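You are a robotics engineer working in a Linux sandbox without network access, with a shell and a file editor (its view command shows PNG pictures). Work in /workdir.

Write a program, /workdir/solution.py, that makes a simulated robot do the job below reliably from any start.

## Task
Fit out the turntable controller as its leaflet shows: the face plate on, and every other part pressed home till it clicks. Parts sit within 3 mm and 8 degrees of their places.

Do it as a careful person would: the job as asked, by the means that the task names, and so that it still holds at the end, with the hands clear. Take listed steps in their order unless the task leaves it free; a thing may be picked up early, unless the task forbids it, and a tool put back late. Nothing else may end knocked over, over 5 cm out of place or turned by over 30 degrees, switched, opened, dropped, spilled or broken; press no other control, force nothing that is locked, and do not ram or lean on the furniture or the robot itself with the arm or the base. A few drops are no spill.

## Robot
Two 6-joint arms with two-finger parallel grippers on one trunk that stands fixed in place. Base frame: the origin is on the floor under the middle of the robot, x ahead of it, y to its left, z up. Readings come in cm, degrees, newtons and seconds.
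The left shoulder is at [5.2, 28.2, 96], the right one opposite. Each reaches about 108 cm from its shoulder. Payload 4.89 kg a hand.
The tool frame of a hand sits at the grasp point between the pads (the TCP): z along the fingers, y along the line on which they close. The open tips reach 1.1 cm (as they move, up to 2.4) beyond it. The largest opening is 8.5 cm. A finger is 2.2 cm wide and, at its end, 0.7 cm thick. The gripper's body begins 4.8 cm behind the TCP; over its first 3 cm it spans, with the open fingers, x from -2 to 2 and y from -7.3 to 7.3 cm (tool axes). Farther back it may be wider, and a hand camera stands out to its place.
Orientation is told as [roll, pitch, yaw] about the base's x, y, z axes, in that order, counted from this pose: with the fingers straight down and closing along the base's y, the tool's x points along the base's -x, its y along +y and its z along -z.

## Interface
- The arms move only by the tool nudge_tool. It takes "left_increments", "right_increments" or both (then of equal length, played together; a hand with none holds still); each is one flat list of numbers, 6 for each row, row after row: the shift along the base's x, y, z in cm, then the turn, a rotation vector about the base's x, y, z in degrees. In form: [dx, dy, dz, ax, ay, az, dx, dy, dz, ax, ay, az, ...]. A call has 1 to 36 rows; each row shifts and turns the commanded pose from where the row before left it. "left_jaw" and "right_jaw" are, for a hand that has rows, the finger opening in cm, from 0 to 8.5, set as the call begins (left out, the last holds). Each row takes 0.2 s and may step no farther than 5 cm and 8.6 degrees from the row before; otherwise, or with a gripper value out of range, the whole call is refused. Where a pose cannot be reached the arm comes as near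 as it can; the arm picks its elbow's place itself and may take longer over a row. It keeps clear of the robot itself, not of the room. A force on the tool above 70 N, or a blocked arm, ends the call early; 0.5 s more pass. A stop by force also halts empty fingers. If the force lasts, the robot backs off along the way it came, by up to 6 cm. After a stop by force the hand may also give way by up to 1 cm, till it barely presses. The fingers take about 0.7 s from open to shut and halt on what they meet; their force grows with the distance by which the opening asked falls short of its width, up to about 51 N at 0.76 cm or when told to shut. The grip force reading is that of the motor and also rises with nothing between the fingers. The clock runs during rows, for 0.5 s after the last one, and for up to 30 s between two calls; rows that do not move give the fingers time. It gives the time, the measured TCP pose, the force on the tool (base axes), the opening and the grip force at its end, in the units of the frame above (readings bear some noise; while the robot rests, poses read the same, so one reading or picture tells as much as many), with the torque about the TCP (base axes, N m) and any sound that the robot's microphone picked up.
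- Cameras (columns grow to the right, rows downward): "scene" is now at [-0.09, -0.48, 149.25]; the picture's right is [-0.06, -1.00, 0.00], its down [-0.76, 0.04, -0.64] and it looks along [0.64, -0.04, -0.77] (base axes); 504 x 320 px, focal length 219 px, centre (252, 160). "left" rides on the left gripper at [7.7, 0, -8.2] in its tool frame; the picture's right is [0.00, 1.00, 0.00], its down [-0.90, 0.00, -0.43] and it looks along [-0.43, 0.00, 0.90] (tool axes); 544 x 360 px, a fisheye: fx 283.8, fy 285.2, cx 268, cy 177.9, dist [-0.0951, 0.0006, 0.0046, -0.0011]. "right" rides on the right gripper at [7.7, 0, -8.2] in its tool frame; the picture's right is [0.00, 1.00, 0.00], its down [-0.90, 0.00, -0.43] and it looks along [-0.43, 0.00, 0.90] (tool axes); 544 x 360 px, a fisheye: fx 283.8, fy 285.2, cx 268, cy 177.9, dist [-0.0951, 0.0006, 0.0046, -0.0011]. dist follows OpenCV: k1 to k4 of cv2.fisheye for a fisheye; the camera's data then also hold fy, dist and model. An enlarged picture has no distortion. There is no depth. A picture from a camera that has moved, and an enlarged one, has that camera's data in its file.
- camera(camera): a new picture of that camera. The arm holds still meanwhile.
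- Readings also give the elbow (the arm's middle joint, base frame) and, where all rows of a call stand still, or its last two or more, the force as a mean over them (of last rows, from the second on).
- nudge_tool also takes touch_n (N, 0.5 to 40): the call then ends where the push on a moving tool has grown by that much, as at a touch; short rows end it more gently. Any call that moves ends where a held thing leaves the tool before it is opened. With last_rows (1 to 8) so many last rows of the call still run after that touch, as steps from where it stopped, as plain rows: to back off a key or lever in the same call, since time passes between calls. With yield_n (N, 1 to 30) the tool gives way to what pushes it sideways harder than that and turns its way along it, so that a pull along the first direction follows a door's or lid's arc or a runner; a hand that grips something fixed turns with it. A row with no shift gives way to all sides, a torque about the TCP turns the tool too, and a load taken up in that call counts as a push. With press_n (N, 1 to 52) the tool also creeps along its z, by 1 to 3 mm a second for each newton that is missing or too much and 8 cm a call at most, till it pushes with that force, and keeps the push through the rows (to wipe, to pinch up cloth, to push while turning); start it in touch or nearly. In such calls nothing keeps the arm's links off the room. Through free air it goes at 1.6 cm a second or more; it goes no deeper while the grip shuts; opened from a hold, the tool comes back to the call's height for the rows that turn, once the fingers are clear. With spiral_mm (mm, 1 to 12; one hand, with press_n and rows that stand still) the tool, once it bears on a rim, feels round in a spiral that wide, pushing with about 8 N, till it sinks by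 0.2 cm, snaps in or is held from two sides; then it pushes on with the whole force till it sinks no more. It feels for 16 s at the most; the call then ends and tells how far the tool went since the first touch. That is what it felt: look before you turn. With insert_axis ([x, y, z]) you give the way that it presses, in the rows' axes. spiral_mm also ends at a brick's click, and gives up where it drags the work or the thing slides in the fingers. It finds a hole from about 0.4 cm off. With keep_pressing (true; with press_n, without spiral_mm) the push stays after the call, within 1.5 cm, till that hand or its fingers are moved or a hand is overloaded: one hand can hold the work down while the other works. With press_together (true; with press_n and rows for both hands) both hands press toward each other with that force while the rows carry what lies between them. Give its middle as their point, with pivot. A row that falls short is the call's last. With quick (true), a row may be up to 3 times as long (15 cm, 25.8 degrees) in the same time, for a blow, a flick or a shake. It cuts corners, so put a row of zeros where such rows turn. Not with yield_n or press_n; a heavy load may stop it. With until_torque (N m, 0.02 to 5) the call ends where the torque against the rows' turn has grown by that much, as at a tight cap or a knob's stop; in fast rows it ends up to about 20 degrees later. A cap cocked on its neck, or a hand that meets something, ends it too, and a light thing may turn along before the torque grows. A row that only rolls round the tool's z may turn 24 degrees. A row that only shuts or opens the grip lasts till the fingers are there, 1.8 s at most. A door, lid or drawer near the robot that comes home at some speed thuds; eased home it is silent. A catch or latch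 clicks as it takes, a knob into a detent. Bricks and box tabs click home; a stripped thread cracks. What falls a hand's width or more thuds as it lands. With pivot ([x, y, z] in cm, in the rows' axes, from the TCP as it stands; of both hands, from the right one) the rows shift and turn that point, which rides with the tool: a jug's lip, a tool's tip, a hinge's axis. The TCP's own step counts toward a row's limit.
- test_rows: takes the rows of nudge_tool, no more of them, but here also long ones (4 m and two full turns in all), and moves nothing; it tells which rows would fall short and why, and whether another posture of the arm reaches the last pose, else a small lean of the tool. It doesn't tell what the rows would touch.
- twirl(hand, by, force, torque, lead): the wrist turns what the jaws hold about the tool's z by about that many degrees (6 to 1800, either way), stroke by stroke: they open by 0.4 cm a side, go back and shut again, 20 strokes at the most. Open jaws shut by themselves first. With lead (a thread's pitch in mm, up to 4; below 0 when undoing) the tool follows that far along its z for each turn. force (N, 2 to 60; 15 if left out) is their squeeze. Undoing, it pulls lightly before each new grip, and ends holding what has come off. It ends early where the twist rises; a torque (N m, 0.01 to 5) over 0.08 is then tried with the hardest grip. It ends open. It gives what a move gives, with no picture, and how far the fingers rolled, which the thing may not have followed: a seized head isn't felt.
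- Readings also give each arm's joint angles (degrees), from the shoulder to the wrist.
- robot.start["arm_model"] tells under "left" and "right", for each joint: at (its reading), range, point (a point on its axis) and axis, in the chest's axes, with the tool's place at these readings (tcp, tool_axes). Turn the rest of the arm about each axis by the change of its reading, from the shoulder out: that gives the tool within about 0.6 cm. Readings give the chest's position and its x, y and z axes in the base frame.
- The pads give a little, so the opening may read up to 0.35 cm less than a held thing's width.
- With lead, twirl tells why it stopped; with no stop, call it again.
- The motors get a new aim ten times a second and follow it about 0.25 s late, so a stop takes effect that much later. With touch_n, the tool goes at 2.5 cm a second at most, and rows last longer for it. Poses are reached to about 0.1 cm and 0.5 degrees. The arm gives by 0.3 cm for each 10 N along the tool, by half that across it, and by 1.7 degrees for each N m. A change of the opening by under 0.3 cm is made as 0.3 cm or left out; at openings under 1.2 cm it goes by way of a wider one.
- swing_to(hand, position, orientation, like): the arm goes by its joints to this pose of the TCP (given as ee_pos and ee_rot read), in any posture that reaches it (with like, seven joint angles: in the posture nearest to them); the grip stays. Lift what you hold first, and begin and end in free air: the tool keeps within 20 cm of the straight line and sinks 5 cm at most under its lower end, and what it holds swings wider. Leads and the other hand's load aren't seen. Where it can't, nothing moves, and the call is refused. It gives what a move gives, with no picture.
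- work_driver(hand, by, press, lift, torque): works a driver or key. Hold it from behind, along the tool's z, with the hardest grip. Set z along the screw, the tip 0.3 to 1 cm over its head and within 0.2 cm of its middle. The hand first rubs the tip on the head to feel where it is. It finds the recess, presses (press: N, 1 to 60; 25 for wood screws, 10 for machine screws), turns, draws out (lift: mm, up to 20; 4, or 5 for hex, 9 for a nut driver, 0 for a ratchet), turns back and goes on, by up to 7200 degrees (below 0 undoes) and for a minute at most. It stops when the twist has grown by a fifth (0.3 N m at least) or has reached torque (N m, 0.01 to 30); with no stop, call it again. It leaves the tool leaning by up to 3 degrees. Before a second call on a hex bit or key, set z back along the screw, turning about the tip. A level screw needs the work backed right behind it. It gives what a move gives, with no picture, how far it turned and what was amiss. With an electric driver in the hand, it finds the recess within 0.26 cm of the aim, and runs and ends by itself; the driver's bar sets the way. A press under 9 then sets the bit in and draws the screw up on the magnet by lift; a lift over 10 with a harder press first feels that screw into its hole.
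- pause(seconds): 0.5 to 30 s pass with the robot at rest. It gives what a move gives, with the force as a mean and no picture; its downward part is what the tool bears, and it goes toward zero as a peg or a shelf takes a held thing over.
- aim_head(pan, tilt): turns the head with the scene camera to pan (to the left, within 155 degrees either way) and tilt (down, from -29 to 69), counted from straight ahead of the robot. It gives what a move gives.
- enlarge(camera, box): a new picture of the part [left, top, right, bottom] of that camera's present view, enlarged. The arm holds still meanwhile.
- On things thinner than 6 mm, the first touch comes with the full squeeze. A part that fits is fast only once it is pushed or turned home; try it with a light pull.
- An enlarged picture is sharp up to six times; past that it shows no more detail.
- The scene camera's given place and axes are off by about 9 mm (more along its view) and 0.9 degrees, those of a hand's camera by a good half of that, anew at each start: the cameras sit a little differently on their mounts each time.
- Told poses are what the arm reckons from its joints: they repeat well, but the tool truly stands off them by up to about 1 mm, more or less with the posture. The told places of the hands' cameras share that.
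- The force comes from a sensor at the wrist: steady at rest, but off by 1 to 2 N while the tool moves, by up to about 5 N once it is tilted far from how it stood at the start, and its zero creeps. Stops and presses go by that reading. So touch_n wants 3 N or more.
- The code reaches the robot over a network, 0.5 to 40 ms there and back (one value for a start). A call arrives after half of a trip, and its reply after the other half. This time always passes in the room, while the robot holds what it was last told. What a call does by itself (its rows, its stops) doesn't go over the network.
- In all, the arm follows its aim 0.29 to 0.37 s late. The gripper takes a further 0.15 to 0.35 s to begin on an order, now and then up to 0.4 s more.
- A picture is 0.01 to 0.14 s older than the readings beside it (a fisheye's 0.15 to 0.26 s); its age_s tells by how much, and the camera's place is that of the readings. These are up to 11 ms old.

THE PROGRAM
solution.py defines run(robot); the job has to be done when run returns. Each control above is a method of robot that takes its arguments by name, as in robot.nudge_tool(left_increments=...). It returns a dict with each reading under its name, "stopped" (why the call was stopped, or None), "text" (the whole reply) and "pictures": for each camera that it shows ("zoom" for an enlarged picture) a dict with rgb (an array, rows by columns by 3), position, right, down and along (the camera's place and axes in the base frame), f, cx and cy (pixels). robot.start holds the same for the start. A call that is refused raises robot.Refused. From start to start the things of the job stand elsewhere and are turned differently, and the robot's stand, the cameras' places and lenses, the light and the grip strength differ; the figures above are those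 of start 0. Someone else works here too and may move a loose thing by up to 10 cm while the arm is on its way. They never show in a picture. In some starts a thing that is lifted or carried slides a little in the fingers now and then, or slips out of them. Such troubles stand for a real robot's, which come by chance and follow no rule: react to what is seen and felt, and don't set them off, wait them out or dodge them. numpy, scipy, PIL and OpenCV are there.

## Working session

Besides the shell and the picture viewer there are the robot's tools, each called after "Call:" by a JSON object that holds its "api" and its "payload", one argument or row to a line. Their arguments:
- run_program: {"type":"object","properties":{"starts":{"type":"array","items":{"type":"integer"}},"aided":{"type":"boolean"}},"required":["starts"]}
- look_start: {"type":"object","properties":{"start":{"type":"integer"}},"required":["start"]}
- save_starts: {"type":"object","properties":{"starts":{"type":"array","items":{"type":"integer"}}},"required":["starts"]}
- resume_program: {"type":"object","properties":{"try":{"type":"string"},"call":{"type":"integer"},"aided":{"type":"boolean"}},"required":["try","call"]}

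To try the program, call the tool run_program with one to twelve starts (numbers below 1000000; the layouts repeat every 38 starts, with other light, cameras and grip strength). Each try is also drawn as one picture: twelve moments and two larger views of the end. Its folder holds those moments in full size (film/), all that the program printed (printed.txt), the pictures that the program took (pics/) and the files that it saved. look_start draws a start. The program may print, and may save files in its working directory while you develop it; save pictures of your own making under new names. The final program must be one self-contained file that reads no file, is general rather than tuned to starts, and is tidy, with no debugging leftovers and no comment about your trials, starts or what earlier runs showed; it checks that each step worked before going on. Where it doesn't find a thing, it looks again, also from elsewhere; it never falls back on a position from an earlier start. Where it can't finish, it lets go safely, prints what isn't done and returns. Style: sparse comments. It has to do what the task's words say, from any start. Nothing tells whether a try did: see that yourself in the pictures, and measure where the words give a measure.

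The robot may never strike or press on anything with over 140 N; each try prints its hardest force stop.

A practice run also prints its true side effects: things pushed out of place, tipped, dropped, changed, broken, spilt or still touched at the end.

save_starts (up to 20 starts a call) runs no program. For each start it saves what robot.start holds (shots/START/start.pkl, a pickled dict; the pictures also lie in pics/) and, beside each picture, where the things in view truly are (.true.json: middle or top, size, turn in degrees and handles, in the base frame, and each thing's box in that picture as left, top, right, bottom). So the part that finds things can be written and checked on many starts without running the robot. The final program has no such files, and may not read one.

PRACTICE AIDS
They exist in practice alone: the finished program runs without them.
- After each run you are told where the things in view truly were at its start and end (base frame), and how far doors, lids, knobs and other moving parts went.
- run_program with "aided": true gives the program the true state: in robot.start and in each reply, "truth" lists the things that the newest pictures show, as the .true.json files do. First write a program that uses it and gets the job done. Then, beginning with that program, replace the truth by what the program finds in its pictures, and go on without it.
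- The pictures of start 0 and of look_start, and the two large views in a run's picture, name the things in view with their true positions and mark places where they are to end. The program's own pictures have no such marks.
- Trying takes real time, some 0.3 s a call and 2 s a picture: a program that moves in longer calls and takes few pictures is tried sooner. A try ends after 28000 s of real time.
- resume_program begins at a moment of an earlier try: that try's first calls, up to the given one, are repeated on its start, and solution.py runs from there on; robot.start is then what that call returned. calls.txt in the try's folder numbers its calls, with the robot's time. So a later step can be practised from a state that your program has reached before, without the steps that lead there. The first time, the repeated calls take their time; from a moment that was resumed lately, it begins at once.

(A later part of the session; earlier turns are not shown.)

Call:
{"api": "run_program", "payload": {
  "starts": [1539,1542,1543,1544,1545,1546,1547,1548,1549,1550,1551,1552],
  "aided": true
}}

```text
start 1539: the program ran to its end; ended at 1234 s after 779 calls; force stops 0; side effects: none; picture: runs/029_start1539/film.png
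truly, at the start (base frame, cm): controller chassis middle [76.1, 3.7, 78.0], turned 139.0 degrees; face plate middle [55.0, 6.7, 75.6], turned 139.0 degrees; orange relay middle [59.0, 17.4, 76.0], turned 36.0 degrees; fuse carrier middle [78.0, -15.2, 75.5], turned 20.0 degrees; short terminal plug middle [67.0, 22.4, 75.5], turned -68.0 degrees; long terminal plug middle [78.4, 16.3, 75.5], turned -45.0 degrees; timer module middle [83.3, -24.9, 75.6], turned 141.0 degrees; round capacitor middle [72.3, 22.6, 76.1], turned 11.0 degrees; fluted knob middle [79.6, -20.4, 75.7], turned -62.0 degrees; fluted knob middle [90.3, 10.9, 75.1], turned -49.0 degrees; red lamp lens middle [85.9, -15.0, 75.7], turned 111.0 degrees; blue work board middle [73.5, 4.1, 74.4], turned -44.0 degrees
truly, at the end (base frame, cm): controller chassis middle [76.2, 3.7, 78.0], turned 139.0 degrees; face plate middle [79.2, 7.1, 79.0], turned 140.0 degrees; orange relay middle [78.7, -4.7, 79.8], turned 139.0 degrees; fuse carrier middle [68.0, 4.6, 78.9], turned 139.0 degrees; fuse carrier middle [71.5, 1.7, 78.9], turned 140.0 degrees; short terminal plug middle [81.5, -1.5, 79.0], turned -40.0 degrees; long terminal plug middle [77.6, 1.9, 78.9], turned -40.0 degrees; timer module middle [72.1, 6.6, 79.2], turned 139.0 degrees; round capacitor middle [75.1, -1.5, 79.7], turned -47.0 degrees; fluted knob middle [79.5, 6.9, 80.7], turned -40.0 degrees; fluted knob middle [83.9, 3.1, 80.7], turned 35.0 degrees; red lamp lens middle [74.5, 11.2, 80.6], turned 142.0 degrees
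All parts are fitted.
calls 779 t 1233.5 cpu 44

start 1542: the program ran to its end; ended at 986 s after 650 calls; force stops 0; side effects: none; picture: runs/029_start1542/film.png
truly, at the start (base frame, cm): controller chassis middle [64.0, 6.6, 78.0], turned -47.0 degrees; face plate middle [42.6, 12.6, 75.6], turned -47.0 degrees; orange relay middle [66.3, 22.8, 76.0], turned -82.0 degrees; fuse carrier middle [67.0, -14.3, 75.5], turned 43.0 degrees; fuse carrier middle [60.8, -10.6, 75.5], turned 31.0 degrees; short terminal plug middle [47.8, 26.0, 75.5], turned -6.0 degrees; long terminal plug middle [43.8, 19.6, 75.5], turned 115.0 degrees; timer module middle [76.3, -2.8, 75.6], turned -46.0 degrees; round capacitor middle [59.4, 25.4, 76.1], turned -115.0 degrees; fluted knob middle [74.2, -16.2, 75.7], turned 69.0 degrees; fluted knob middle [70.5, -19.5, 75.7], turned -83.0 degrees; red lamp lens middle [83.8, -9.3, 75.7], turned -55.0 degrees; purple cloth middle [62.9, 43.4, 75.6], its own corners [[55.4, 53.1, 74.1], [67.6, 47.6, 74.1], [63.1, 33.3, 74.1], [59.9, 34.0, 74.1]], 26% lying open; blue work board middle [62.6, 5.2, 74.4], turned -47.0 degrees; controller leaflet middle [92.1, 22.6, 87.3], turned -49.0 degrees
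truly, at the end (base frame, cm): controller chassis middle [64.1, 6.6, 78.0], turned -47.0 degrees; face plate middle [60.8, 3.4, 79.0], turned -47.0 degrees; orange relay middle [62.5, 15.2, 79.8], turned 133.0 degrees; fuse carrier middle [69.0, 8.1, 79.0], turned 133.0 degrees; fuse carrier middle [72.1, 4.7, 78.9], turned 133.0 degrees; short terminal plug middle [59.4, 12.3, 78.9], turned 133.0 degrees; long terminal plug middle [62.9, 8.5, 78.9], turned 133.0 degrees; timer module middle [67.8, 3.2, 79.2], turned -46.0 degrees; round capacitor middle [65.7, 11.6, 79.6], turned -136.0 degrees; fluted knob middle [56.5, 8.0, 80.7], turned 76.0 degrees; fluted knob middle [60.5, 3.7, 80.7], turned -64.0 degrees; red lamp lens middle [65.0, -1.1, 80.6], turned -72.0 degrees; purple cloth middle [62.9, 43.4, 75.6], its own corners [[55.4, 53.1, 74.1], [67.6, 47.6, 74.1], [63.1, 33.3, 74.1], [59.9, 34.0, 74.1]], 26% lying open
All parts are fitted.
calls 650 t 985.8 cpu 38

start 1543: the program ran to its end; ended at 1154 s after 742 calls; force stops 0; side effects: none; picture: runs/029_start1543/film.png
truly, at the start (base frame, cm): controller chassis middle [80.2, 0.3, 78.0], turned -46.0 degrees; face plate middle [52.5, 11.2, 75.6], turned 134.0 degrees; orange relay middle [75.4, 19.7, 76.0], turned 159.0 degrees; fuse carrier middle [86.6, -21.0, 75.5], turned -169.0 degrees; fuse carrier middle [98.0, -1.1, 75.5], turned 178.0 degrees; short terminal plug middle [66.7, 13.6, 75.5], turned -178.0 degrees; long terminal plug middle [59.3, 15.6, 75.5], turned 55.0 degrees; timer module middle [88.4, -27.1, 75.6], turned 36.0 degrees; round capacitor middle [72.3, 16.3, 76.1], turned -12.0 degrees; fluted knob middle [77.1, -15.1, 75.7], turned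 59.0 degrees; red lamp lens middle [88.8, -15.9, 75.7], turned 133.0 degrees; purple cloth middle [77.1, 36.4, 75.6], its own corners [[69.6, 46.1, 74.1], [81.7, 40.6, 74.1], [77.2, 26.2, 74.1], [74.1, 26.9, 74.1]], 26% lying open; blue work board middle [78.7, -1.1, 74.4], turned -46.0 degrees
truly, at the end (base frame, cm): controller chassis middle [80.2, 0.3, 78.0], turned -46.0 degrees; face plate middle [76.9, -2.8, 79.0], turned -46.0 degrees; orange relay middle [78.4, 8.9, 79.8], turned 133.0 degrees; fuse carrier middle [88.2, -1.4, 78.9], turned 133.0 degrees; fuse carrier middle [85.0, 1.9, 79.0], turned 133.0 degrees; short terminal plug middle [75.3, 6.0, 78.9], turned 134.0 degrees; long terminal plug middle [79.0, 2.2, 78.9], turned 134.0 degrees; timer module middle [83.9, -3.1, 79.2], turned -46.0 degrees; round capacitor middle [81.7, 5.4, 79.6], turned -72.0 degrees; fluted knob middle [72.6, 1.6, 80.7], turned 118.0 degrees; fluted knob middle [76.6, -2.6, 80.7], turned 64.0 degrees; red lamp lens middle [81.2, -7.4, 80.6], turned 145.0 degrees
All parts are fitted.
calls 742 t 1154.3 cpu 40

start 1544: the program ran to its end; ended at 1118 s after 753 calls; force stops 0; side effects: none; picture: runs/029_start1544/film.png
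truly, at the start (base frame, cm): controller chassis middle [79.2, 0.0, 78.0], turned -45.0 degrees; face plate middle [57.5, 13.2, 75.6], turned -117.0 degrees; orange relay middle [70.7, 24.0, 76.0], turned -48.0 degrees; fuse carrier middle [99.2, -16.2, 75.5], turned 141.0 degrees; fuse carrier middle [97.3, -10.7, 75.5], turned -91.0 degrees; short terminal plug middle [58.5, 2.5, 75.5], turned -39.0 degrees; long terminal plug middle [85.0, 12.1, 75.5], turned 27.0 degrees; timer module middle [90.0, -9.1, 75.6], turned 8.0 degrees; round capacitor middle [75.4, 19.6, 76.1], turned -123.0 degrees; fluted knob middle [90.2, -16.2, 75.7], turned 105.0 degrees; fluted knob middle [79.1, -16.5, 75.7], turned -17.0 degrees; red lamp lens middle [90.7, -24.7, 75.7], turned -127.0 degrees; purple cloth middle [77.1, 36.4, 75.6], its own corners [[69.6, 46.1, 74.1], [81.7, 40.6, 74.1], [77.2, 26.2, 74.1], [74.1, 26.9, 74.1]], 26% lying open; blue work board middle [77.8, -1.4, 74.4], turned -45.0 degrees
truly, at the end (base frame, cm): controller chassis middle [79.3, 0.0, 78.0], turned -45.0 degrees; face plate middle [76.0, -3.2, 79.0], turned -45.0 degrees; orange relay middle [77.3, 8.5, 79.8], turned -45.0 degrees; fuse carrier middle [87.4, -1.6, 78.9], turned -45.0 degrees; fuse carrier middle [84.1, 1.7, 78.9], turned -46.0 degrees; short terminal plug middle [74.3, 5.5, 78.9], turned -46.0 degrees; long terminal plug middle [78.0, 1.9, 78.9], turned 135.0 degrees; timer module middle [83.1, -3.2, 79.2], turned 136.0 degrees; round capacitor middle [80.7, 5.1, 79.7], turned -159.0 degrees; fluted knob middle [71.6, 1.1, 80.7], turned 126.0 degrees; fluted knob middle [75.7, -3.0, 80.7], turned -6.0 degrees; red lamp lens middle [80.4, -7.6, 80.6], turned -119.0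 degrees
All parts are fitted.
calls 753 t 1118.0 cpu 40

start 1545: the program ran to its end; ended at 1183 s after 778 calls; force stops 0; side effects: none; picture: runs/029_start1545/film.png
truly, at the start (base frame, cm): controller chassis middle [69.3, 3.2, 78.0], turned -45.0 degrees; face plate middle [53.6, 1.2, 75.6], turned 126.0 degrees; orange relay middle [64.7, 22.9, 76.0], turned -49.0 degrees; fuse carrier middle [92.3, -2.6, 75.5], turned 70.0 degrees; fuse carrier middle [87.1, -15.3, 75.5], turned -156.0 degrees; short terminal plug middle [58.9, 28.2, 75.5], turned 114.0 degrees; long terminal plug middle [54.9, 11.2, 75.5], turned -47.0 degrees; timer module middle [82.3, -20.7, 75.6], turned -66.0 degrees; round capacitor middle [51.0, 14.1, 76.1], turned 160.0 degrees; fluted knob middle [84.8, -2.5, 75.7], turned -177.0 degrees; fluted knob middle [66.9, -11.4, 75.7], turned 120.0 degrees; red lamp lens middle [89.9, -11.6, 75.7], turned 19.0 degrees; purple cloth middle [66.5, 39.9, 75.6], its own corners [[59.0, 49.6, 74.1], [71.1, 44.1, 74.1], [66.6, 29.8, 74.1], [63.5, 30.4, 74.1]], 26% lying open; blue work board middle [67.9, 1.8, 74.4], turned -45.0 degrees
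truly, at the end (base frame, cm): controller chassis middle [69.4, 3.2, 78.0], turned -45.0 degrees; face plate middle [66.1, 0.0, 79.0], turned -45.0 degrees; orange relay middle [67.5, 11.6, 79.8], turned -45.0 degrees; fuse carrier middle [74.2, 4.9, 78.9], turned 135.0 degrees; fuse carrier middle [77.5, 1.7, 78.9], turned 136.0 degrees; short terminal plug middle [64.4, 8.7, 78.9], turned 136.0 degrees; long terminal plug middle [68.1, 5.1, 78.9], turned -45.0 degrees; timer module middle [73.2, 0.0, 79.2], turned -44.0 degrees; round capacitor middle [70.8, 8.3, 79.6], turned -150.0 degrees; fluted knob middle [61.8, 4.3, 80.7], turned -165.0 degrees; fluted knob middle [65.9, 0.2, 80.7], turned 132.0 degrees; red lamp lens middle [70.5, -4.4, 80.6], turned 35.0 degrees
The knob was not gripped; looking for it again.
All parts are fitted.
calls 778 t 1183.2 cpu 42

start 1546: the program ran to its end; ended at 1149 s after 752 calls; force stops 0; side effects: none; picture: runs/029_start1546/film.png
truly, at the start (base frame, cm): controller chassis middle [68.6, 3.5, 78.0], turned -45.0 degrees; face plate middle [42.9, 12.0, 75.6], turned -41.0 degrees; orange relay middle [49.9, 12.3, 76.0], turned 125.0 degrees; fuse carrier middle [81.5, -6.9, 75.5], turned 164.0 degrees; short terminal plug middle [51.5, 20.5, 75.5], turned 109.0 degrees; long terminal plug middle [57.8, -1.7, 75.5], turned -2.0 degrees; timer module middle [93.3, -4.0, 75.6], turned 175.0 degrees; round capacitor middle [79.1, 12.9, 75.8], turned -50.0 degrees; fluted knob middle [75.7, -9.5, 75.7], turned 37.0 degrees; fluted knob middle [70.8, -13.5, 75.7], turned 174.0 degrees; red lamp lens middle [85.5, -11.1, 75.7], turned -87.0 degrees; blue work board middle [67.2, 2.1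, 74.4], turned -45.0 degrees; purple cloth middle [66.5, 39.9, 75.6], its own corners [[59.0, 49.6, 74.1], [71.1, 44.1, 74.1], [66.6, 29.8, 74.1], [63.5, 30.4, 74.1]], 26% lying open; controller leaflet middle [95.7, 18.2, 87.3], turned -39.0 degrees
truly, at the end (base frame, cm): controller chassis middle [68.7, 3.5, 78.0], turned -45.0 degrees; face plate middle [65.4, 0.3, 79.0], turned -45.0 degrees; orange relay middle [66.7, 12.1, 79.8], turned 135.0 degrees; fuse carrier middle [73.5, 5.2, 78.9], turned 136.0 degrees; fuse carrier middle [76.8, 1.9, 79.0], turned 134.0 degrees; short terminal plug middle [63.7, 9.0, 78.9], turned 134.0 degrees; long terminal plug middle [67.4, 5.4, 78.9], turned 135.0 degrees; timer module middle [72.5, 0.3, 79.2], turned 135.0 degrees; round capacitor middle [70.1, 8.6, 79.7], turned -82.0 degrees; fluted knob middle [61.0, 4.7, 80.7], turned 44.0 degrees; fluted knob middle [65.1, 0.6, 80.7], turned -173.0 degrees; red lamp lens middle [69.8, -4.1, 80.6], turned -70.0 degrees
All parts are fitted.
calls 752 t 1148.9 cpu 46

start 1547: the program ran to its end; ended at 1262 s after 765 calls; force stops 0; side effects: none; picture: runs/029_start1547/film.png
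truly, at the start (base frame, cm): controller chassis middle [80.1, 1.2, 78.0], turned -39.0 degrees; face plate middle [57.3, 5.6, 75.6], turned -45.0 degrees; orange relay middle [58.4, 12.5, 76.0], turned -159.0 degrees; fuse carrier middle [91.5, -15.9, 75.5], turned 179.0 degrees; fuse carrier middle [85.2, -26.5, 75.5], turned 106.0 degrees; short terminal plug middle [81.1, 15.1, 75.5], turned -176.0 degrees; long terminal plug middle [58.0, 17.7, 75.5], turned -111.0 degrees; timer module middle [81.4, -18.0, 75.6], turned -26.0 degrees; round capacitor middle [64.1, 19.2, 76.1], turned -38.0 degrees; fluted knob middle [96.9, -14.6, 75.7], turned -37.0 degrees; fluted knob middle [91.4, -24.3, 75.7], turned 5.0 degrees; red lamp lens middle [70.3, -19.3, 74.8], turned -65.0 degrees; blue work board middle [77.4, -1.2, 74.4], turned -45.0 degrees; purple cloth middle [77.1, 36.4, 75.6], its own corners [[69.6, 46.1, 74.1], [81.7, 40.6, 74.1], [77.2, 26.2, 74.1], [74.1, 26.9, 74.1]], 26% lying open
truly, at the end (base frame, cm): controller chassis middle [80.2, 1.3, 78.0], turned -39.0 degrees; face plate middle [77.2, -2.4, 79.0], turned -39.0 degrees; orange relay middle [77.3, 9.5, 79.8], turned 142.0 degrees; fuse carrier middle [84.8, 3.4, 78.9], turned 141.0 degrees; fuse carrier middle [88.3, 0.5, 78.9], turned -39.0 degrees; short terminal plug middle [74.7, 6.2, 78.9], turned 141.0 degrees; long terminal plug middle [78.7, 3.0, 78.9], turned -39.0 degrees; timer module middle [84.3, -1.6, 79.2], turned 141.0 degrees; round capacitor middle [81.0, 6.5, 79.6], turned -108.0 degrees; fluted knob middle [72.5, 1.6, 80.7], turned -26.0 degrees; fluted knob middle [77.0, -2.1, 80.7], turned 19.0 degrees; red lamp lens middle [82.1, -6.2, 80.6], turned -17.0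 degrees
All parts are fitted.
calls 765 t 1262.2 cpu 37

start 1548: the program ran to its end; ended at 1078 s after 724 calls; force stops 0; side effects: none; picture: runs/029_start1548/film.png
truly, at the start (base frame, cm): controller chassis middle [65.0, 6.1, 78.0], turned -44.0 degrees; face plate middle [43.4, 11.2, 75.6], turned -44.0 degrees; orange relay middle [43.0, 22.6, 76.0], turned 106.0 degrees; fuse carrier middle [78.8, -18.7, 75.5], turned 175.0 degrees; fuse carrier middle [71.6, -21.9, 75.5], turned 129.0 degrees; short terminal plug middle [54.0, 21.7, 75.5], turned 23.0 degrees; long terminal plug middle [62.5, 24.5, 75.5], turned -134.0 degrees; timer module middle [72.5, -7.6, 75.6], turned 146.0 degrees; round capacitor middle [57.9, 22.7, 76.1], turned -66.0 degrees; fluted knob middle [90.5, 2.8, 74.8], turned -144.0 degrees; fluted knob middle [66.0, -12.1, 75.7], turned -149.0 degrees; red lamp lens middle [78.5, -0.4, 75.7], turned 11.0 degrees; purple cloth middle [62.9, 43.4, 75.6], its own corners [[55.4, 53.1, 74.1], [67.6, 47.6, 74.1], [63.1, 33.3, 74.1], [59.9, 34.0, 74.1]], 26% lying open; controller leaflet middle [93.2, 21.9, 87.3], turned -46.0 degrees; blue work board middle [63.6, 4.7, 74.4], turned -44.0 degrees
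truly, at the end (base frame, cm): controller chassis middle [65.1, 6.1, 78.0], turned -44.0 degrees; face plate middle [61.9, 2.8, 79.0], turned -44.0 degrees; orange relay middle [63.0, 14.5, 79.8], turned 135.0 degrees; fuse carrier middle [69.9, 7.8, 78.9], turned 135.0 degrees; fuse carrier middle [73.2, 4.7, 78.9], turned 135.0 degrees; short terminal plug middle [60.1, 11.5, 78.9], turned -45.0 degrees; long terminal plug middle [63.8, 7.9, 78.9], turned -45.0 degrees; timer module middle [69.0, 2.8, 79.3], turned 135.0 degrees; round capacitor middle [66.4, 11.1, 79.7], turned -93.0 degrees; fluted knob middle [57.4, 7.1, 80.7], turned -142.0 degrees; fluted knob middle [61.6, 3.1, 80.7], turned -141.0 degrees; red lamp lens middle [66.3, -1.5, 80.6], turned 12.0 degrees; purple cloth middle [62.9, 43.4, 75.6], its own corners [[55.4, 53.1, 74.1], [67.6, 47.6, 74.1], [63.1, 33.3, 74.1], [59.9, 34.0, 74.1]], 26% lying open
The capacitor was not gripped; looking for it again.
All parts are fitted.
calls 724 t 1077.6 cpu 38

start 1549: the program ran to its end; ended at 1112 s after 734 calls; force stops 0; side effects: none; picture: runs/029_start1549/film.png
truly, at the start (base frame, cm): controller chassis middle [84.5, -6.7, 78.0], turned 55.0 degrees; face plate middle [54.9, 0.1, 75.6], turned -16.0 degrees; orange relay middle [73.2, 16.4, 76.0], turned -15.0 degrees; fuse carrier middle [74.1, -27.1, 75.2], turned -54.0 degrees; fuse carrier middle [85.7, -33.4, 75.5], turned -21.0 degrees; short terminal plug middle [62.6, 12.7, 75.5], turned -141.0 degrees; long terminal plug middle [81.0, 9.0, 75.5], turned 0.0 degrees; timer module middle [93.8, -26.0, 75.6], turned -6.0 degrees; round capacitor middle [69.9, 2.8, 76.1], turned -5.0 degrees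; fluted knob middle [88.7, -23.1, 75.7], turned 163.0 degrees; fluted knob middle [105.6, -13.8, 75.3], turned 4.0 degrees; red lamp lens middle [94.5, -15.2, 75.7], turned 62.0 degrees; purple cloth middle [77.1, 29.3, 75.6], its own corners [[69.6, 39.0, 74.1], [81.7, 33.5, 74.1], [77.2, 19.2, 74.1], [74.1, 19.8, 74.1]], 26% lying open; blue work board middle [77.8, -8.5, 74.4], turned -45.0 degrees
truly, at the end (base frame, cm): controller chassis middle [84.6, -6.7, 78.0], turned 55.0 degrees; face plate middle [88.3, -9.4, 79.0], turned 55.0 degrees; orange relay middle [76.6, -10.1, 79.8], turned 55.0 degrees; fuse carrier middle [84.7, 1.5, 78.9], turned 55.0 degrees; fuse carrier middle [82.1, -2.2, 78.9], turned -125.0 degrees; short terminal plug middle [80.0, -12.5, 78.9], turned -125.0 degrees; long terminal plug middle [83.0, -8.3, 78.9], turned 55.0 degrees; timer module middle [87.1, -2.4, 79.2], turned 54.0 degrees; round capacitor middle [79.3, -6.2, 79.7], turned -97.0 degrees; fluted knob middle [84.8, -14.4, 80.7], turned 166.0 degrees; fluted knob middle [88.1, -9.7, 80.7], turned 24.0 degrees; red lamp lens middle [91.9, -4.3, 80.6], turned 156.0 degrees
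The capacitor slipped out of the fingers; looking for it.
All parts are fitted.
calls 734 t 1112.2 cpu 44

start 1550: the program ran to its end; ended at 1134 s after 747 calls; force stops 0; side effects: none; picture: runs/029_start1550/film.png
truly, at the start (base frame, cm): controller chassis middle [73.9, -1.7, 78.0], turned 138.0 degrees; face plate middle [55.7, 0.3, 75.6], turned -43.0 degrees; orange relay middle [56.8, 8.1, 76.0], turned -65.0 degrees; fuse carrier middle [95.4, -19.6, 75.5], turned -174.0 degrees; fuse carrier middle [97.3, -12.5, 75.5], turned 55.0 degrees; short terminal plug middle [69.4, 18.6, 75.5], turned 17.0 degrees; long terminal plug middle [65.0, 10.8, 75.5], turned -151.0 degrees; timer module middle [102.5, -12.0, 75.6], turned 54.0 degrees; round capacitor middle [61.2, 18.7, 76.1], turned 143.0 degrees; fluted knob middle [92.8, -16.0, 75.7], turned -124.0 degrees; fluted knob middle [82.1, -17.5, 75.7], turned -158.0 degrees; red lamp lens middle [69.0, -24.4, 74.9], turned 171.0 degrees; purple cloth middle [73.5, 32.8, 75.6], its own corners [[66.0, 42.5, 74.1], [78.2, 37.0, 74.1], [73.7, 22.7, 74.1], [70.5, 23.4, 74.1]], 26% lying open; blue work board middle [76.0, -5.9, 74.4], turned -43.0 degrees; controller leaflet middle [101.5, 10.1, 87.3], turned -46.0 degrees
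truly, at the end (base frame, cm): controller chassis middle [74.0, -1.6, 78.0], turned 138.0 degrees; face plate middle [77.1, 1.8, 79.0], turned 138.0 degrees; orange relay middle [76.3, -10.0, 79.9], turned 137.0 degrees; fuse carrier middle [65.8, -0.4, 78.9], turned 137.0 degrees; fuse carrier middle [69.2, -3.5, 78.9], turned 137.0 degrees; short terminal plug middle [79.2, -6.9, 78.9], turned 137.0 degrees; long terminal plug middle [75.3, -3.4, 78.9], turned -43.0 degrees; timer module middle [70.0, 1.5, 79.2], turned -42.0 degrees; round capacitor middle [72.8, -6.8, 79.7], turned -43.0 degrees; fluted knob middle [77.4, 1.5, 80.7], turned -118.0 degrees; fluted knob middle [81.7, -2.4, 80.7], turned -142.0 degrees; red lamp lens middle [72.5, 6.0, 80.6], turned 102.0 degrees
The short plug slipped out of the fingers; looking for it.
All parts are fitted.
calls 747 t 1134.1 cpu 35

start 1551: the program ran to its end; ended at 1075 s after 697 calls; force stops 0; side effects: none; picture: runs/029_start1551/film.png
truly, at the start (base frame, cm): controller chassis middle [76.1, 3.7, 78.0], turned -46.0 degrees; face plate middle [49.9, 15.1, 75.6], turned -39.0 degrees; orange relay middle [61.3, 14.1, 76.0], turned 23.0 degrees; fuse carrier middle [71.7, -11.0, 75.5], turned 108.0 degrees; fuse carrier middle [90.5, -11.2, 75.5], turned -167.0 degrees; short terminal plug middle [70.4, 26.5, 75.5], turned -73.0 degrees; long terminal plug middle [60.3, 3.1, 75.5], turned -127.0 degrees; timer module middle [80.7, -21.7, 75.6], turned 126.0 degrees; round capacitor middle [61.0, 24.1, 76.1], turned 69.0 degrees; fluted knob middle [89.7, -3.1, 75.7], turned -20.0 degrees; fluted knob middle [89.8, -17.8, 75.7], turned 107.0 degrees; red lamp lens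 middle [96.1, 0.2, 75.7], turned -179.0 degrees; purple cloth middle [73.5, 39.9, 75.6], its own corners [[66.0, 49.6, 74.1], [78.2, 44.1, 74.1], [73.7, 29.8, 74.1], [70.5, 30.4, 74.1]], 26% lying open
truly, at the end (base frame, cm): controller chassis middle [76.2, 3.6, 78.0], turned -46.0 degrees; face plate middle [72.8, 0.4, 79.0], turned -46.0 degrees; orange relay middle [74.3, 12.2, 79.8], turned -46.0 degrees; fuse carrier middle [84.2, 1.9, 78.9], turned -45.0 degrees; fuse carrier middle [81.0, 5.2, 78.9], turned 133.0 degrees; short terminal plug middle [71.3, 9.3, 78.9], turned 133.0 degrees; long terminal plug middle [74.9, 5.5, 78.9], turned -46.0 degrees; timer module middle [79.9, 0.3, 79.2], turned 133.0 degrees; round capacitor middle [77.7, 8.7, 79.6], turned -20.0 degrees; fluted knob middle [68.6, 4.9, 80.7], turned -22.0 degrees; fluted knob middle [72.6, 0.7, 80.7], turned 124.0 degrees; red lamp lens middle [77.1, -4.0, 80.6], turned 167.0 degrees
All parts are fitted.
calls 697 t 1075.2 cpu 36

start 1552: the program ran to its end; ended at 1019 s after 693 calls; force stops 1, the hardest at 76 N; side effects: none; picture: runs/029_start1552/film.png
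truly, at the start (base frame, cm): controller chassis middle [44.8, -42.2, 78.0], turned -91.0 degrees; face plate middle [33.6, -23.0, 75.6], turned -91.0 degrees; orange relay middle [33.0, -36.9, 76.0], turned 101.0 degrees; fuse carrier middle [39.8, -62.6, 75.5], turned 120.0 degrees; fuse carrier middle [36.9, -68.1, 75.5], turned 70.0 degrees; short terminal plug middle [41.4, -14.3, 75.5], turned 162.0 degrees; long terminal plug middle [52.8, -22.7, 75.5], turned 148.0 degrees; timer module middle [28.7, -56.6, 75.6], turned 77.0 degrees; round capacitor middle [57.6, -32.2, 76.1], turned -67.0 degrees; fluted knob middle [43.4, -57.1, 75.7], turned -35.0 degrees; fluted knob middle [49.9, -60.5, 75.7], turned 88.0 degrees; red lamp lens middle [55.9, -68.1, 75.7], turned 37.0 degrees; purple cloth middle [70.2, -13.8, 75.6], its own corners [[71.8, -1.6, 74.1], [76.5, -14.1, 74.1], [63.2, -21.0, 74.1], [61.4, -18.3, 74.1]], 26% lying open; blue work board middle [42.8, -42.1, 74.4], turned -91.0 degrees; controller leaflet middle [75.1, -48.9, 87.3], turned -97.0 degrees
truly, at the end (base frame, cm): controller chassis middle [44.8, -42.2, 78.0], turned -91.0 degrees; face plate middle [40.3, -42.2, 79.0], turned -91.0 degrees; orange relay middle [49.5, -34.8, 79.8], turned 88.0 degrees; fuse carrier middle [49.4, -44.5, 78.9], turned 90.0 degrees; fuse carrier middle [49.3, -49.0, 78.9], turned 90.0 degrees; short terminal plug middle [45.3, -34.8, 78.9], turned -91.0 degrees; long terminal plug middle [45.3, -40.0, 78.9], turned -91.0 degrees; timer module middle [45.2, -47.2, 79.2], turned 89.0 degrees; round capacitor middle [49.5, -39.6, 79.7], turned 116.0 degrees; fluted knob middle [40.2, -41.7, 80.7], turned -25.0 degrees; fluted knob middle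 [40.3, -35.9, 80.7], turned 112.0 degrees; red lamp lens middle [40.1, -48.3, 80.6], turned 23.0 degrees
All parts are fitted.
calls 693 t 1018.6 cpu 34
```

```bash
cd /workdir && ls runs | grep 029 | wc -l && python3 tr.py runs/029_start1552 | grep -n -i -B14 -A14 "stop\|force" | cut -c1-240 | head -80
```

```text
12
39-511 733 r6 press_n=17 [ 45.13 -47.24  81.6 ] [ -0.   2. -91.] F [-3.  1.  9.] w 1.47 heard: snap
40-524 NOTE check timer True False True (array([0.03, 0.04, 0.65]), 0.77)
41-524 534 inspect white [ 33.6 -23.2  75.5] True
42-535 PLAN face plate at [ 33.5 -23.   74.8] tilt 5 ('right', 'lean 5/0', 'w 4.0', 'gape 5.7', 'seat', array([ 40.2, -42.1,  78.1])) cpu 0.1
43-544 557 insert False
44-567 NOTE check face plate False False True (array([0.06, 0.04, 1.14]), 0.79)
45-568 PLAN knob at [ 49.9 -60.6  74.8] tilt 0 ('right', 'lean 0/0', 'w 2.2', 'gape 3.9', 'seat', array([ 40.3, -35.9,  79.8])) cpu 1.7
46-586 842 r6 press_n=17 [ 40.27 -35.87  82.54] [ -0.   1. 120.] F [-8.  2. 18.] w 2.16 heard: snap
47-599 NOTE check knob True False True (array([0.05, 0.05, 0.87]), 0.86)
48-600 PLAN knob at [ 43.4 -57.2  74.8] tilt 0 ('right', 'lean 0/0', 'w 2.2', 'gape 3.9', 'seat', array([ 40.2, -41.7,  79.8])) cpu 1.8
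49-618 893 r6 press_n=17 [ 40.18 -41.66  82.55] [ -0.   0. 105.] F [-7.  2. 18.] w 2.16 heard: snap
50-631 NOTE check knob True False True (array([0.02, 0.04, 0.43]), 0.93)
51-631 637 inspect red [ 55.9 -68.2  75.4] True
52-638 PLAN lens at [ 56.  -68.2  74.8] tilt 1 ('right', 'lean 1/0', 'w 1.7', 'gape 3.4', 'seat', array([ 40.1, -48.3,  79.7])) cpu 1.0
53:660 957 r9 press_n=52 [ 40.16 -48.48  82.23] [ 0.  0. 89.] F [-1. -0.  2.] w 1.68 stops so far: 1, the hardest at 76 the force on the tool passed its l
54-647 663 insert False
55-673 NOTE check lens False False False (array([0.03, 0.1 , 0.62]), 0.88)
56:679 992 r6 press_n=27 [ 40.16 -48.29  83.73] [  0.  -0. -31.] F [-3.  1. 25.] w 0.0 heard: snap stops so far: 1, the hardest at 76
57-673 681 push True
58-690 NOTE check lens True True True (array([ 0.03, -0.02,  0.43]), 0.86)
```

```bash
cd /workdir && cat src/j_hand.py; cat meas.py
```

```text
# ---------------------------------------------------------------- working a hand

STILL = np.zeros(6)


class Slipped(Exception):
    """What a hand held has left its fingers."""


class Hand:
    """One arm with its gripper and camera."""

    def __init__(self, robot, side):
        self.robot, self.side = robot, side
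        self.base = BASE * (1, -1 if side == "left" else 1, 1)
        self.lens = robot.start["pictures"][side]
        self.correction, self.cast = np.eye(4), np.zeros(2)
        self.calibrated = self.parked = False
        self.load = None
        self.clicks = 0
        self.read(robot.start)

    def read(self, reply):
        R = Rotation.from_euler("xyz", reply[self.side + "_ee_rot"], degrees=True).as_matrix()
        self.T = pose(R @ DOWN, reply[self.side + "_ee_pos"])
        self.opening = reply[self.side + "_opening"]
        self.stopped = reply.get("stopped")
        self.clicks += bool(re.search("heard:.*(snap|click)", reply.get("text", "")))

    def send(self, rows, jaw=None, **options):
        """Plays rows; tells whether they ran to their end."""
        self.parked = False
        if jaw is not None:
            options[self.side + "_jaw"] = float(np.clip(jaw, 0, OPEN))
        for i in range(0, len(rows), 36):
            options[self.side + "_increments"] = np.ravel(rows[i:i + 36]).tolist()
            self.read(self.robot.nudge_tool(**options))
            if self.load and (self.opening < 0.6 or "left the tool" in str(self.stopped)):
                raise Slipped
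            if self.stopped:
                return False
        return True

    def can(self, poses):
        """Asks the robot whether the arm can follow these poses."""
        stops = [self.T] + poses[len(poses) % 3:-1:3][-34:] + poses[-1:]
        rows = [[*(B[:3, 3] - A[:3, 3]), *turn_between(A, B)] for A, B in zip(stops, stops[1:])]
        try:
            return "short" not in self.robot.test_rows(**{self.side + "_increments": np.ravel(rows).tolist()})["text"]
        except self.robot.Refused:
            return True

    def slide(self, T, step=3.0, rest=0, **options):
        """Goes to T in a straight line, in rows of about so many cm."""
        row = np.concatenate([T[:3, 3] - self.T[:3, 3], turn_between(self.T, T)])
        n = int(max(np.linalg.norm(row[:3]) / step, np.linalg.norm(row[3:]) / 5)) + 1
        return self.send([row / n] * n + [STILL] * rest, **options)

    def settle(self, T, within):
        """Works off what the arm is short of pose T, sideways and in its turn."""
        for _ in range(3):
            if np.linalg.norm((T - self.T)[:2, 3]) < within and np.linalg.norm(turn_between(self.T, T)) < 1.2:
                break
            self.slide(T, 1.0, rest=1)

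    def grip(self, opening):
        self.send([STILL] * 5, jaw=opening)

    def bear(self, force, **options):
        """Pushes down with this force; gives how far the hand sank."""
        height = self.T[2, 3]
        self.send([STILL] * (6 if 3 < force < 50 else 9), press_n=force, insert_axis=[0, 0, -1], **options)
        return height - self.T[2, 3]

    def press(self, forces, rim=np.inf):
        """Pushes down, harder step by step, till there is a click, and eases off.

        A load that sticks above the height rim feels round for its hole.
        Tells whether it clicked; None if it found no hole.
        """
        clicks, lost = self.clicks, False
        for n, force in enumerate(forces):
            sticks = self.bear(force) < 0.055 and self.T[2, 3] > rim
            if n == 1 and sticks and self.clicks == clicks:
                found = self.bear(force, spiral_mm=4) > 0.12 or "sank" in str(self.stopped) or self.clicks > clicks
                lost = not found and self.bear(forces[2]) < 0.11
            if lost or self.clicks > clicks:
                break
        self.bear(3)
        return self.clicks > clicks or (None if lost else False)

    def boxes(self, T, opening=None):
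        """The room that the hand takes at pose T, with what it holds."""
        boxes = [body_boxes(self.side, T), moved(finger_boxes(self.opening if opening is None else opening), T)]
        return np.vstack(boxes + ([part_boxes(self.load.kind, T @ self.load.T)] if self.load else []))

    def photo(self, point, radius, blockers=()):
        """An enlarged picture of so many cm round a point."""
        q, lens = carry(inverse(self.T @ CAMERA @ self.correction), point), self.lens
        off = np.arctan2(np.hypot(*q[:2]), q[2])
        off *= np.polyval([*lens["dist"][::-1], 1], off ** 2)
        middle = (lens["cx"], lens["cy"]) + off * unit(q[:2]) * (lens["f"], lens["fy"])
        half, size = lens["f"] * np.arctan2(radius, np.linalg.norm(q)), np.array(lens["rgb"].shape[1::-1])
        middle = np.clip(middle, 0.3 * half, size - 0.3 * half)
        corners = np.concatenate([np.maximum(middle - half, 0), np.minimum(middle + half, size)])
        picture = self.robot.enlarge(camera=self.side, box=corners.tolist())["pictures"]["zoom"]
        own = as_solids(moved(np.vstack([finger_boxes(self.opening), HAND_BODY[:1]]), self.T))
        view = View(picture, self.correction, own + list(blockers), self.cast)
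        view.hand = self
        return view
# meas.py FILE: each line = start, chassis x y yaw, then x y z yaw for plate relay fuse fuse short long timer cap knob knob lens
from dev import *
import sys
names=['face plate','relay','fuse carrier','fuse carrier','short plug','long plug','timer','capacitor','knob','knob','lens']
for l in open(sys.argv[1]):
    v=np.array(l.replace(',',' ').split(),float); C=pose(turn(Z,v[3]),(v[1],v[2],74.9)); P=v[4:].reshape(11,4); w=[]; used=set()
    for n,p in zip(names,P):
        q=carry(inverse(C),p[:3]); s=min((s for s in LEAFLET if s.name==n),key=lambda s:np.linalg.norm(s.seat[:3,3]-q)); used.add(id(s))
        e=q-carry(s.seat,s.kind.middle); per=360 if n=='face plate' else 180
        w.append((np.hypot(*e[:2]),abs(e[2]),0 if s.kind.round else abs((p[3]-v[3]+per/2)%per-per/2)))
    print(int(v[0]),len(used),'seats; worst aside %.2f cm, height %.2f cm, turn %.0f deg'%tuple(np.max(w,0)))
```

```bash
cd /workdir && python3 tr.py runs/029_start1552 646 693 | cut -c1-330
```

```text
646 937 r5 jaw=0.0 [ 55.95 -68.13  77.54] [ 0.  1. 97.] F [-1.  0.  0.] w 1.68
647 938 r3  [ 55.94 -68.12  79.03] [ 0.  1. 97.] F [-0. -0. -1.] w 1.68
638 647 pick True
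648 939 r1  [ 55.93 -68.13  79.98] [ 0.  1. 97.] F [-0. -0. -0.] w 1.68
650 945 r23  [ 40.11 -48.25  84.45] [ 0. -0. 89.] F [-1. -0. -0.] w 1.68
651   match assembly [ 0.01 -0.03 -0.01  0.3   0.49  0.08] 0.71
651 651 fits_at True
652 946 r1  [ 40.11 -48.53  84.46] [ 0.  1. 89.] F [-1.  0. -0.] w 1.68
653 947 r5 touch_n=5 [ 40.16 -48.42  84.  ] [ 0.  1. 89.] F [-0. -0.  0.] w 1.68
654   match assembly [-0.    0.    0.02 -0.09 -0.06 -0.05] 0.70
654 654 fits_at True
655 949 r2  [ 40.11 -48.54  84.01] [ 0.  0. 89.] F [-0.  0. -1.] w 1.68
650 655 line_up 
656 950 r6 press_n=8 [ 40.11 -48.52  83.1 ] [ 1.  0. 89.] F [-4.  3.  9.] w 1.68
657 952 r6 press_n=17 [ 40.14 -48.47  82.98] [ 1.  0. 89.] F [-5.  3. 16.] w 1.68
658 954 r6 press_n=27 [ 40.13 -48.51  82.55] [ 0.  0. 89.] F [-5.  2. 26.] w 1.68
659 956 r6 press_n=38 [ 40.14 -48.53  82.51] [ 0.  0. 89.] F [-8.  3. 37.] w 1.68
660 957 r9 press_n=52 [ 40.16 -48.48  82.23] [ 0.  0. 89.] F [-1. -0.  2.] w 1.68 stops so far: 1, the hardest at 76 the force on the tool passed its l
661 959 r9 press_n=3 [ 40.16 -48.48  82.24] [ 0.  0. 89.] F [-1.  0.  3.] w 1.68 stops so far: 1, the hardest at 76
662 961 r5 jaw=2.38 [ 40.14 -48.49  82.17] [ 0.  0. 89.] F [-0.  0.  0.] w 2.4 stops so far: 1, the hardest at 76
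663 963 r4  [ 40.19 -48.53  84.56] [ 0.  0. 89.] F [-1. -0. -0.] w 2.4 stops so far: 1, the hardest at 76
647 663 insert False
664 964 r1  [ 40.2  -48.54  86.57] [ 0.  0. 89.] F [-0.  0. -1.] w 2.4 stops so far: 1, the hardest at 76
666 970 r28 jaw=8.5 [ 44.67 -44.77  95.82] [  0.   8. -90.] F [-0. -1. -1.] w 8.51 stops so far: 1, the hardest at 76
669 976 r27 jaw=8.5 [ 41.06 -48.35  94.66] [ -0. -24.  60.] F [ 0. -1.  0.] w 8.51 stops so far: 1, the hardest at 76
672 979 r12 jaw=8.5 [ 48.31 -48.37  94.54] [  0. -24. 120.] F [-1. -1. -1.] w 8.51 stops so far: 1, the hardest at 76
673   match assembly [ 0.01  0.   -0.01  0.08  0.39  0.02] 0.67
673 NOTE check lens False False False (array([0.03, 0.1 , 0.62]), 0.88)
675 985 r24 jaw=0.0 [ 40.17 -48.17  85.3 ] [  0.  -0. -31.] F [-0.  0. -1.] w 0.0 stops so far: 1, the hardest at 76
676 987 r3 touch_n=5 [ 40.15 -48.28  84.36] [  0.  -0. -31.] F [-0.  0. -0.] w 0.0 stops so far: 1, the hardest at 76
677 989 r6 press_n=8 [ 40.16 -48.24  83.85] [  0.  -0. -31.] F [-0. -0.  8.] w 0.0 stops so far: 1, the hardest at 76
678 990 r6 press_n=17 [ 40.2  -48.26  83.82] [  0.  -0. -31.] F [-1.  0. 16.] w 0.0 stops so far: 1, the hardest at 76
679 992 r6 press_n=27 [ 40.16 -48.29  83.73] [  0.  -0. -31.] F [-3.  1. 25.] w 0.0 heard: snap stops so far: 1, the hardest at 76
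680 995 r9 press_n=3 [ 40.13 -48.28  83.77] [  0.  -0. -31.] F [-1.  0.  3.] w 0.0 stops so far: 1, the hardest at 76
681 996 r4  [ 40.12 -48.26  86.68] [  0.  -0. -31.] F [-0.  0. -1.] w 0.0 stops so far: 1, the hardest at 76
673 681 push True
683 999 r12 jaw=8.5 [ 44.68 -44.67  95.97] [ -0.   8. -90.] F [-1.  0. -1.] w 8.51 stops so far: 1, the hardest at 76
686 1006 r27 jaw=8.5 [ 41.11 -48.26  94.56] [ -0. -24.  60.] F [ 0. -1. -0.] w 8.51 stops so far: 1, the hardest at 76
689 1009 r12 jaw=8.5 [ 48.34 -48.34  94.56] [  0. -24. 120.] F [-2. -0. -2.] w 8.51 stops so far: 1, the hardest at 76
690   match assembly [ 0.01 -0.01 -0.02  0.08  0.36  0.  ] 0.68
690 NOTE check lens True True True (array([ 0.03, -0.02,  0.43]), 0.86)
692 1017 r36  [ 17.58 -79.15 113.02] [  1.   1. -67.] F [-1.  0. -0.] w 8.51 stops so far: 1, the hardest at 76
693 1019 r4  [ 16.19 -80.55 113.98] [ -0.   0. -75.] F [-0.  0. -1.] w 8.51 stops so far: 1, the hardest at 76
```

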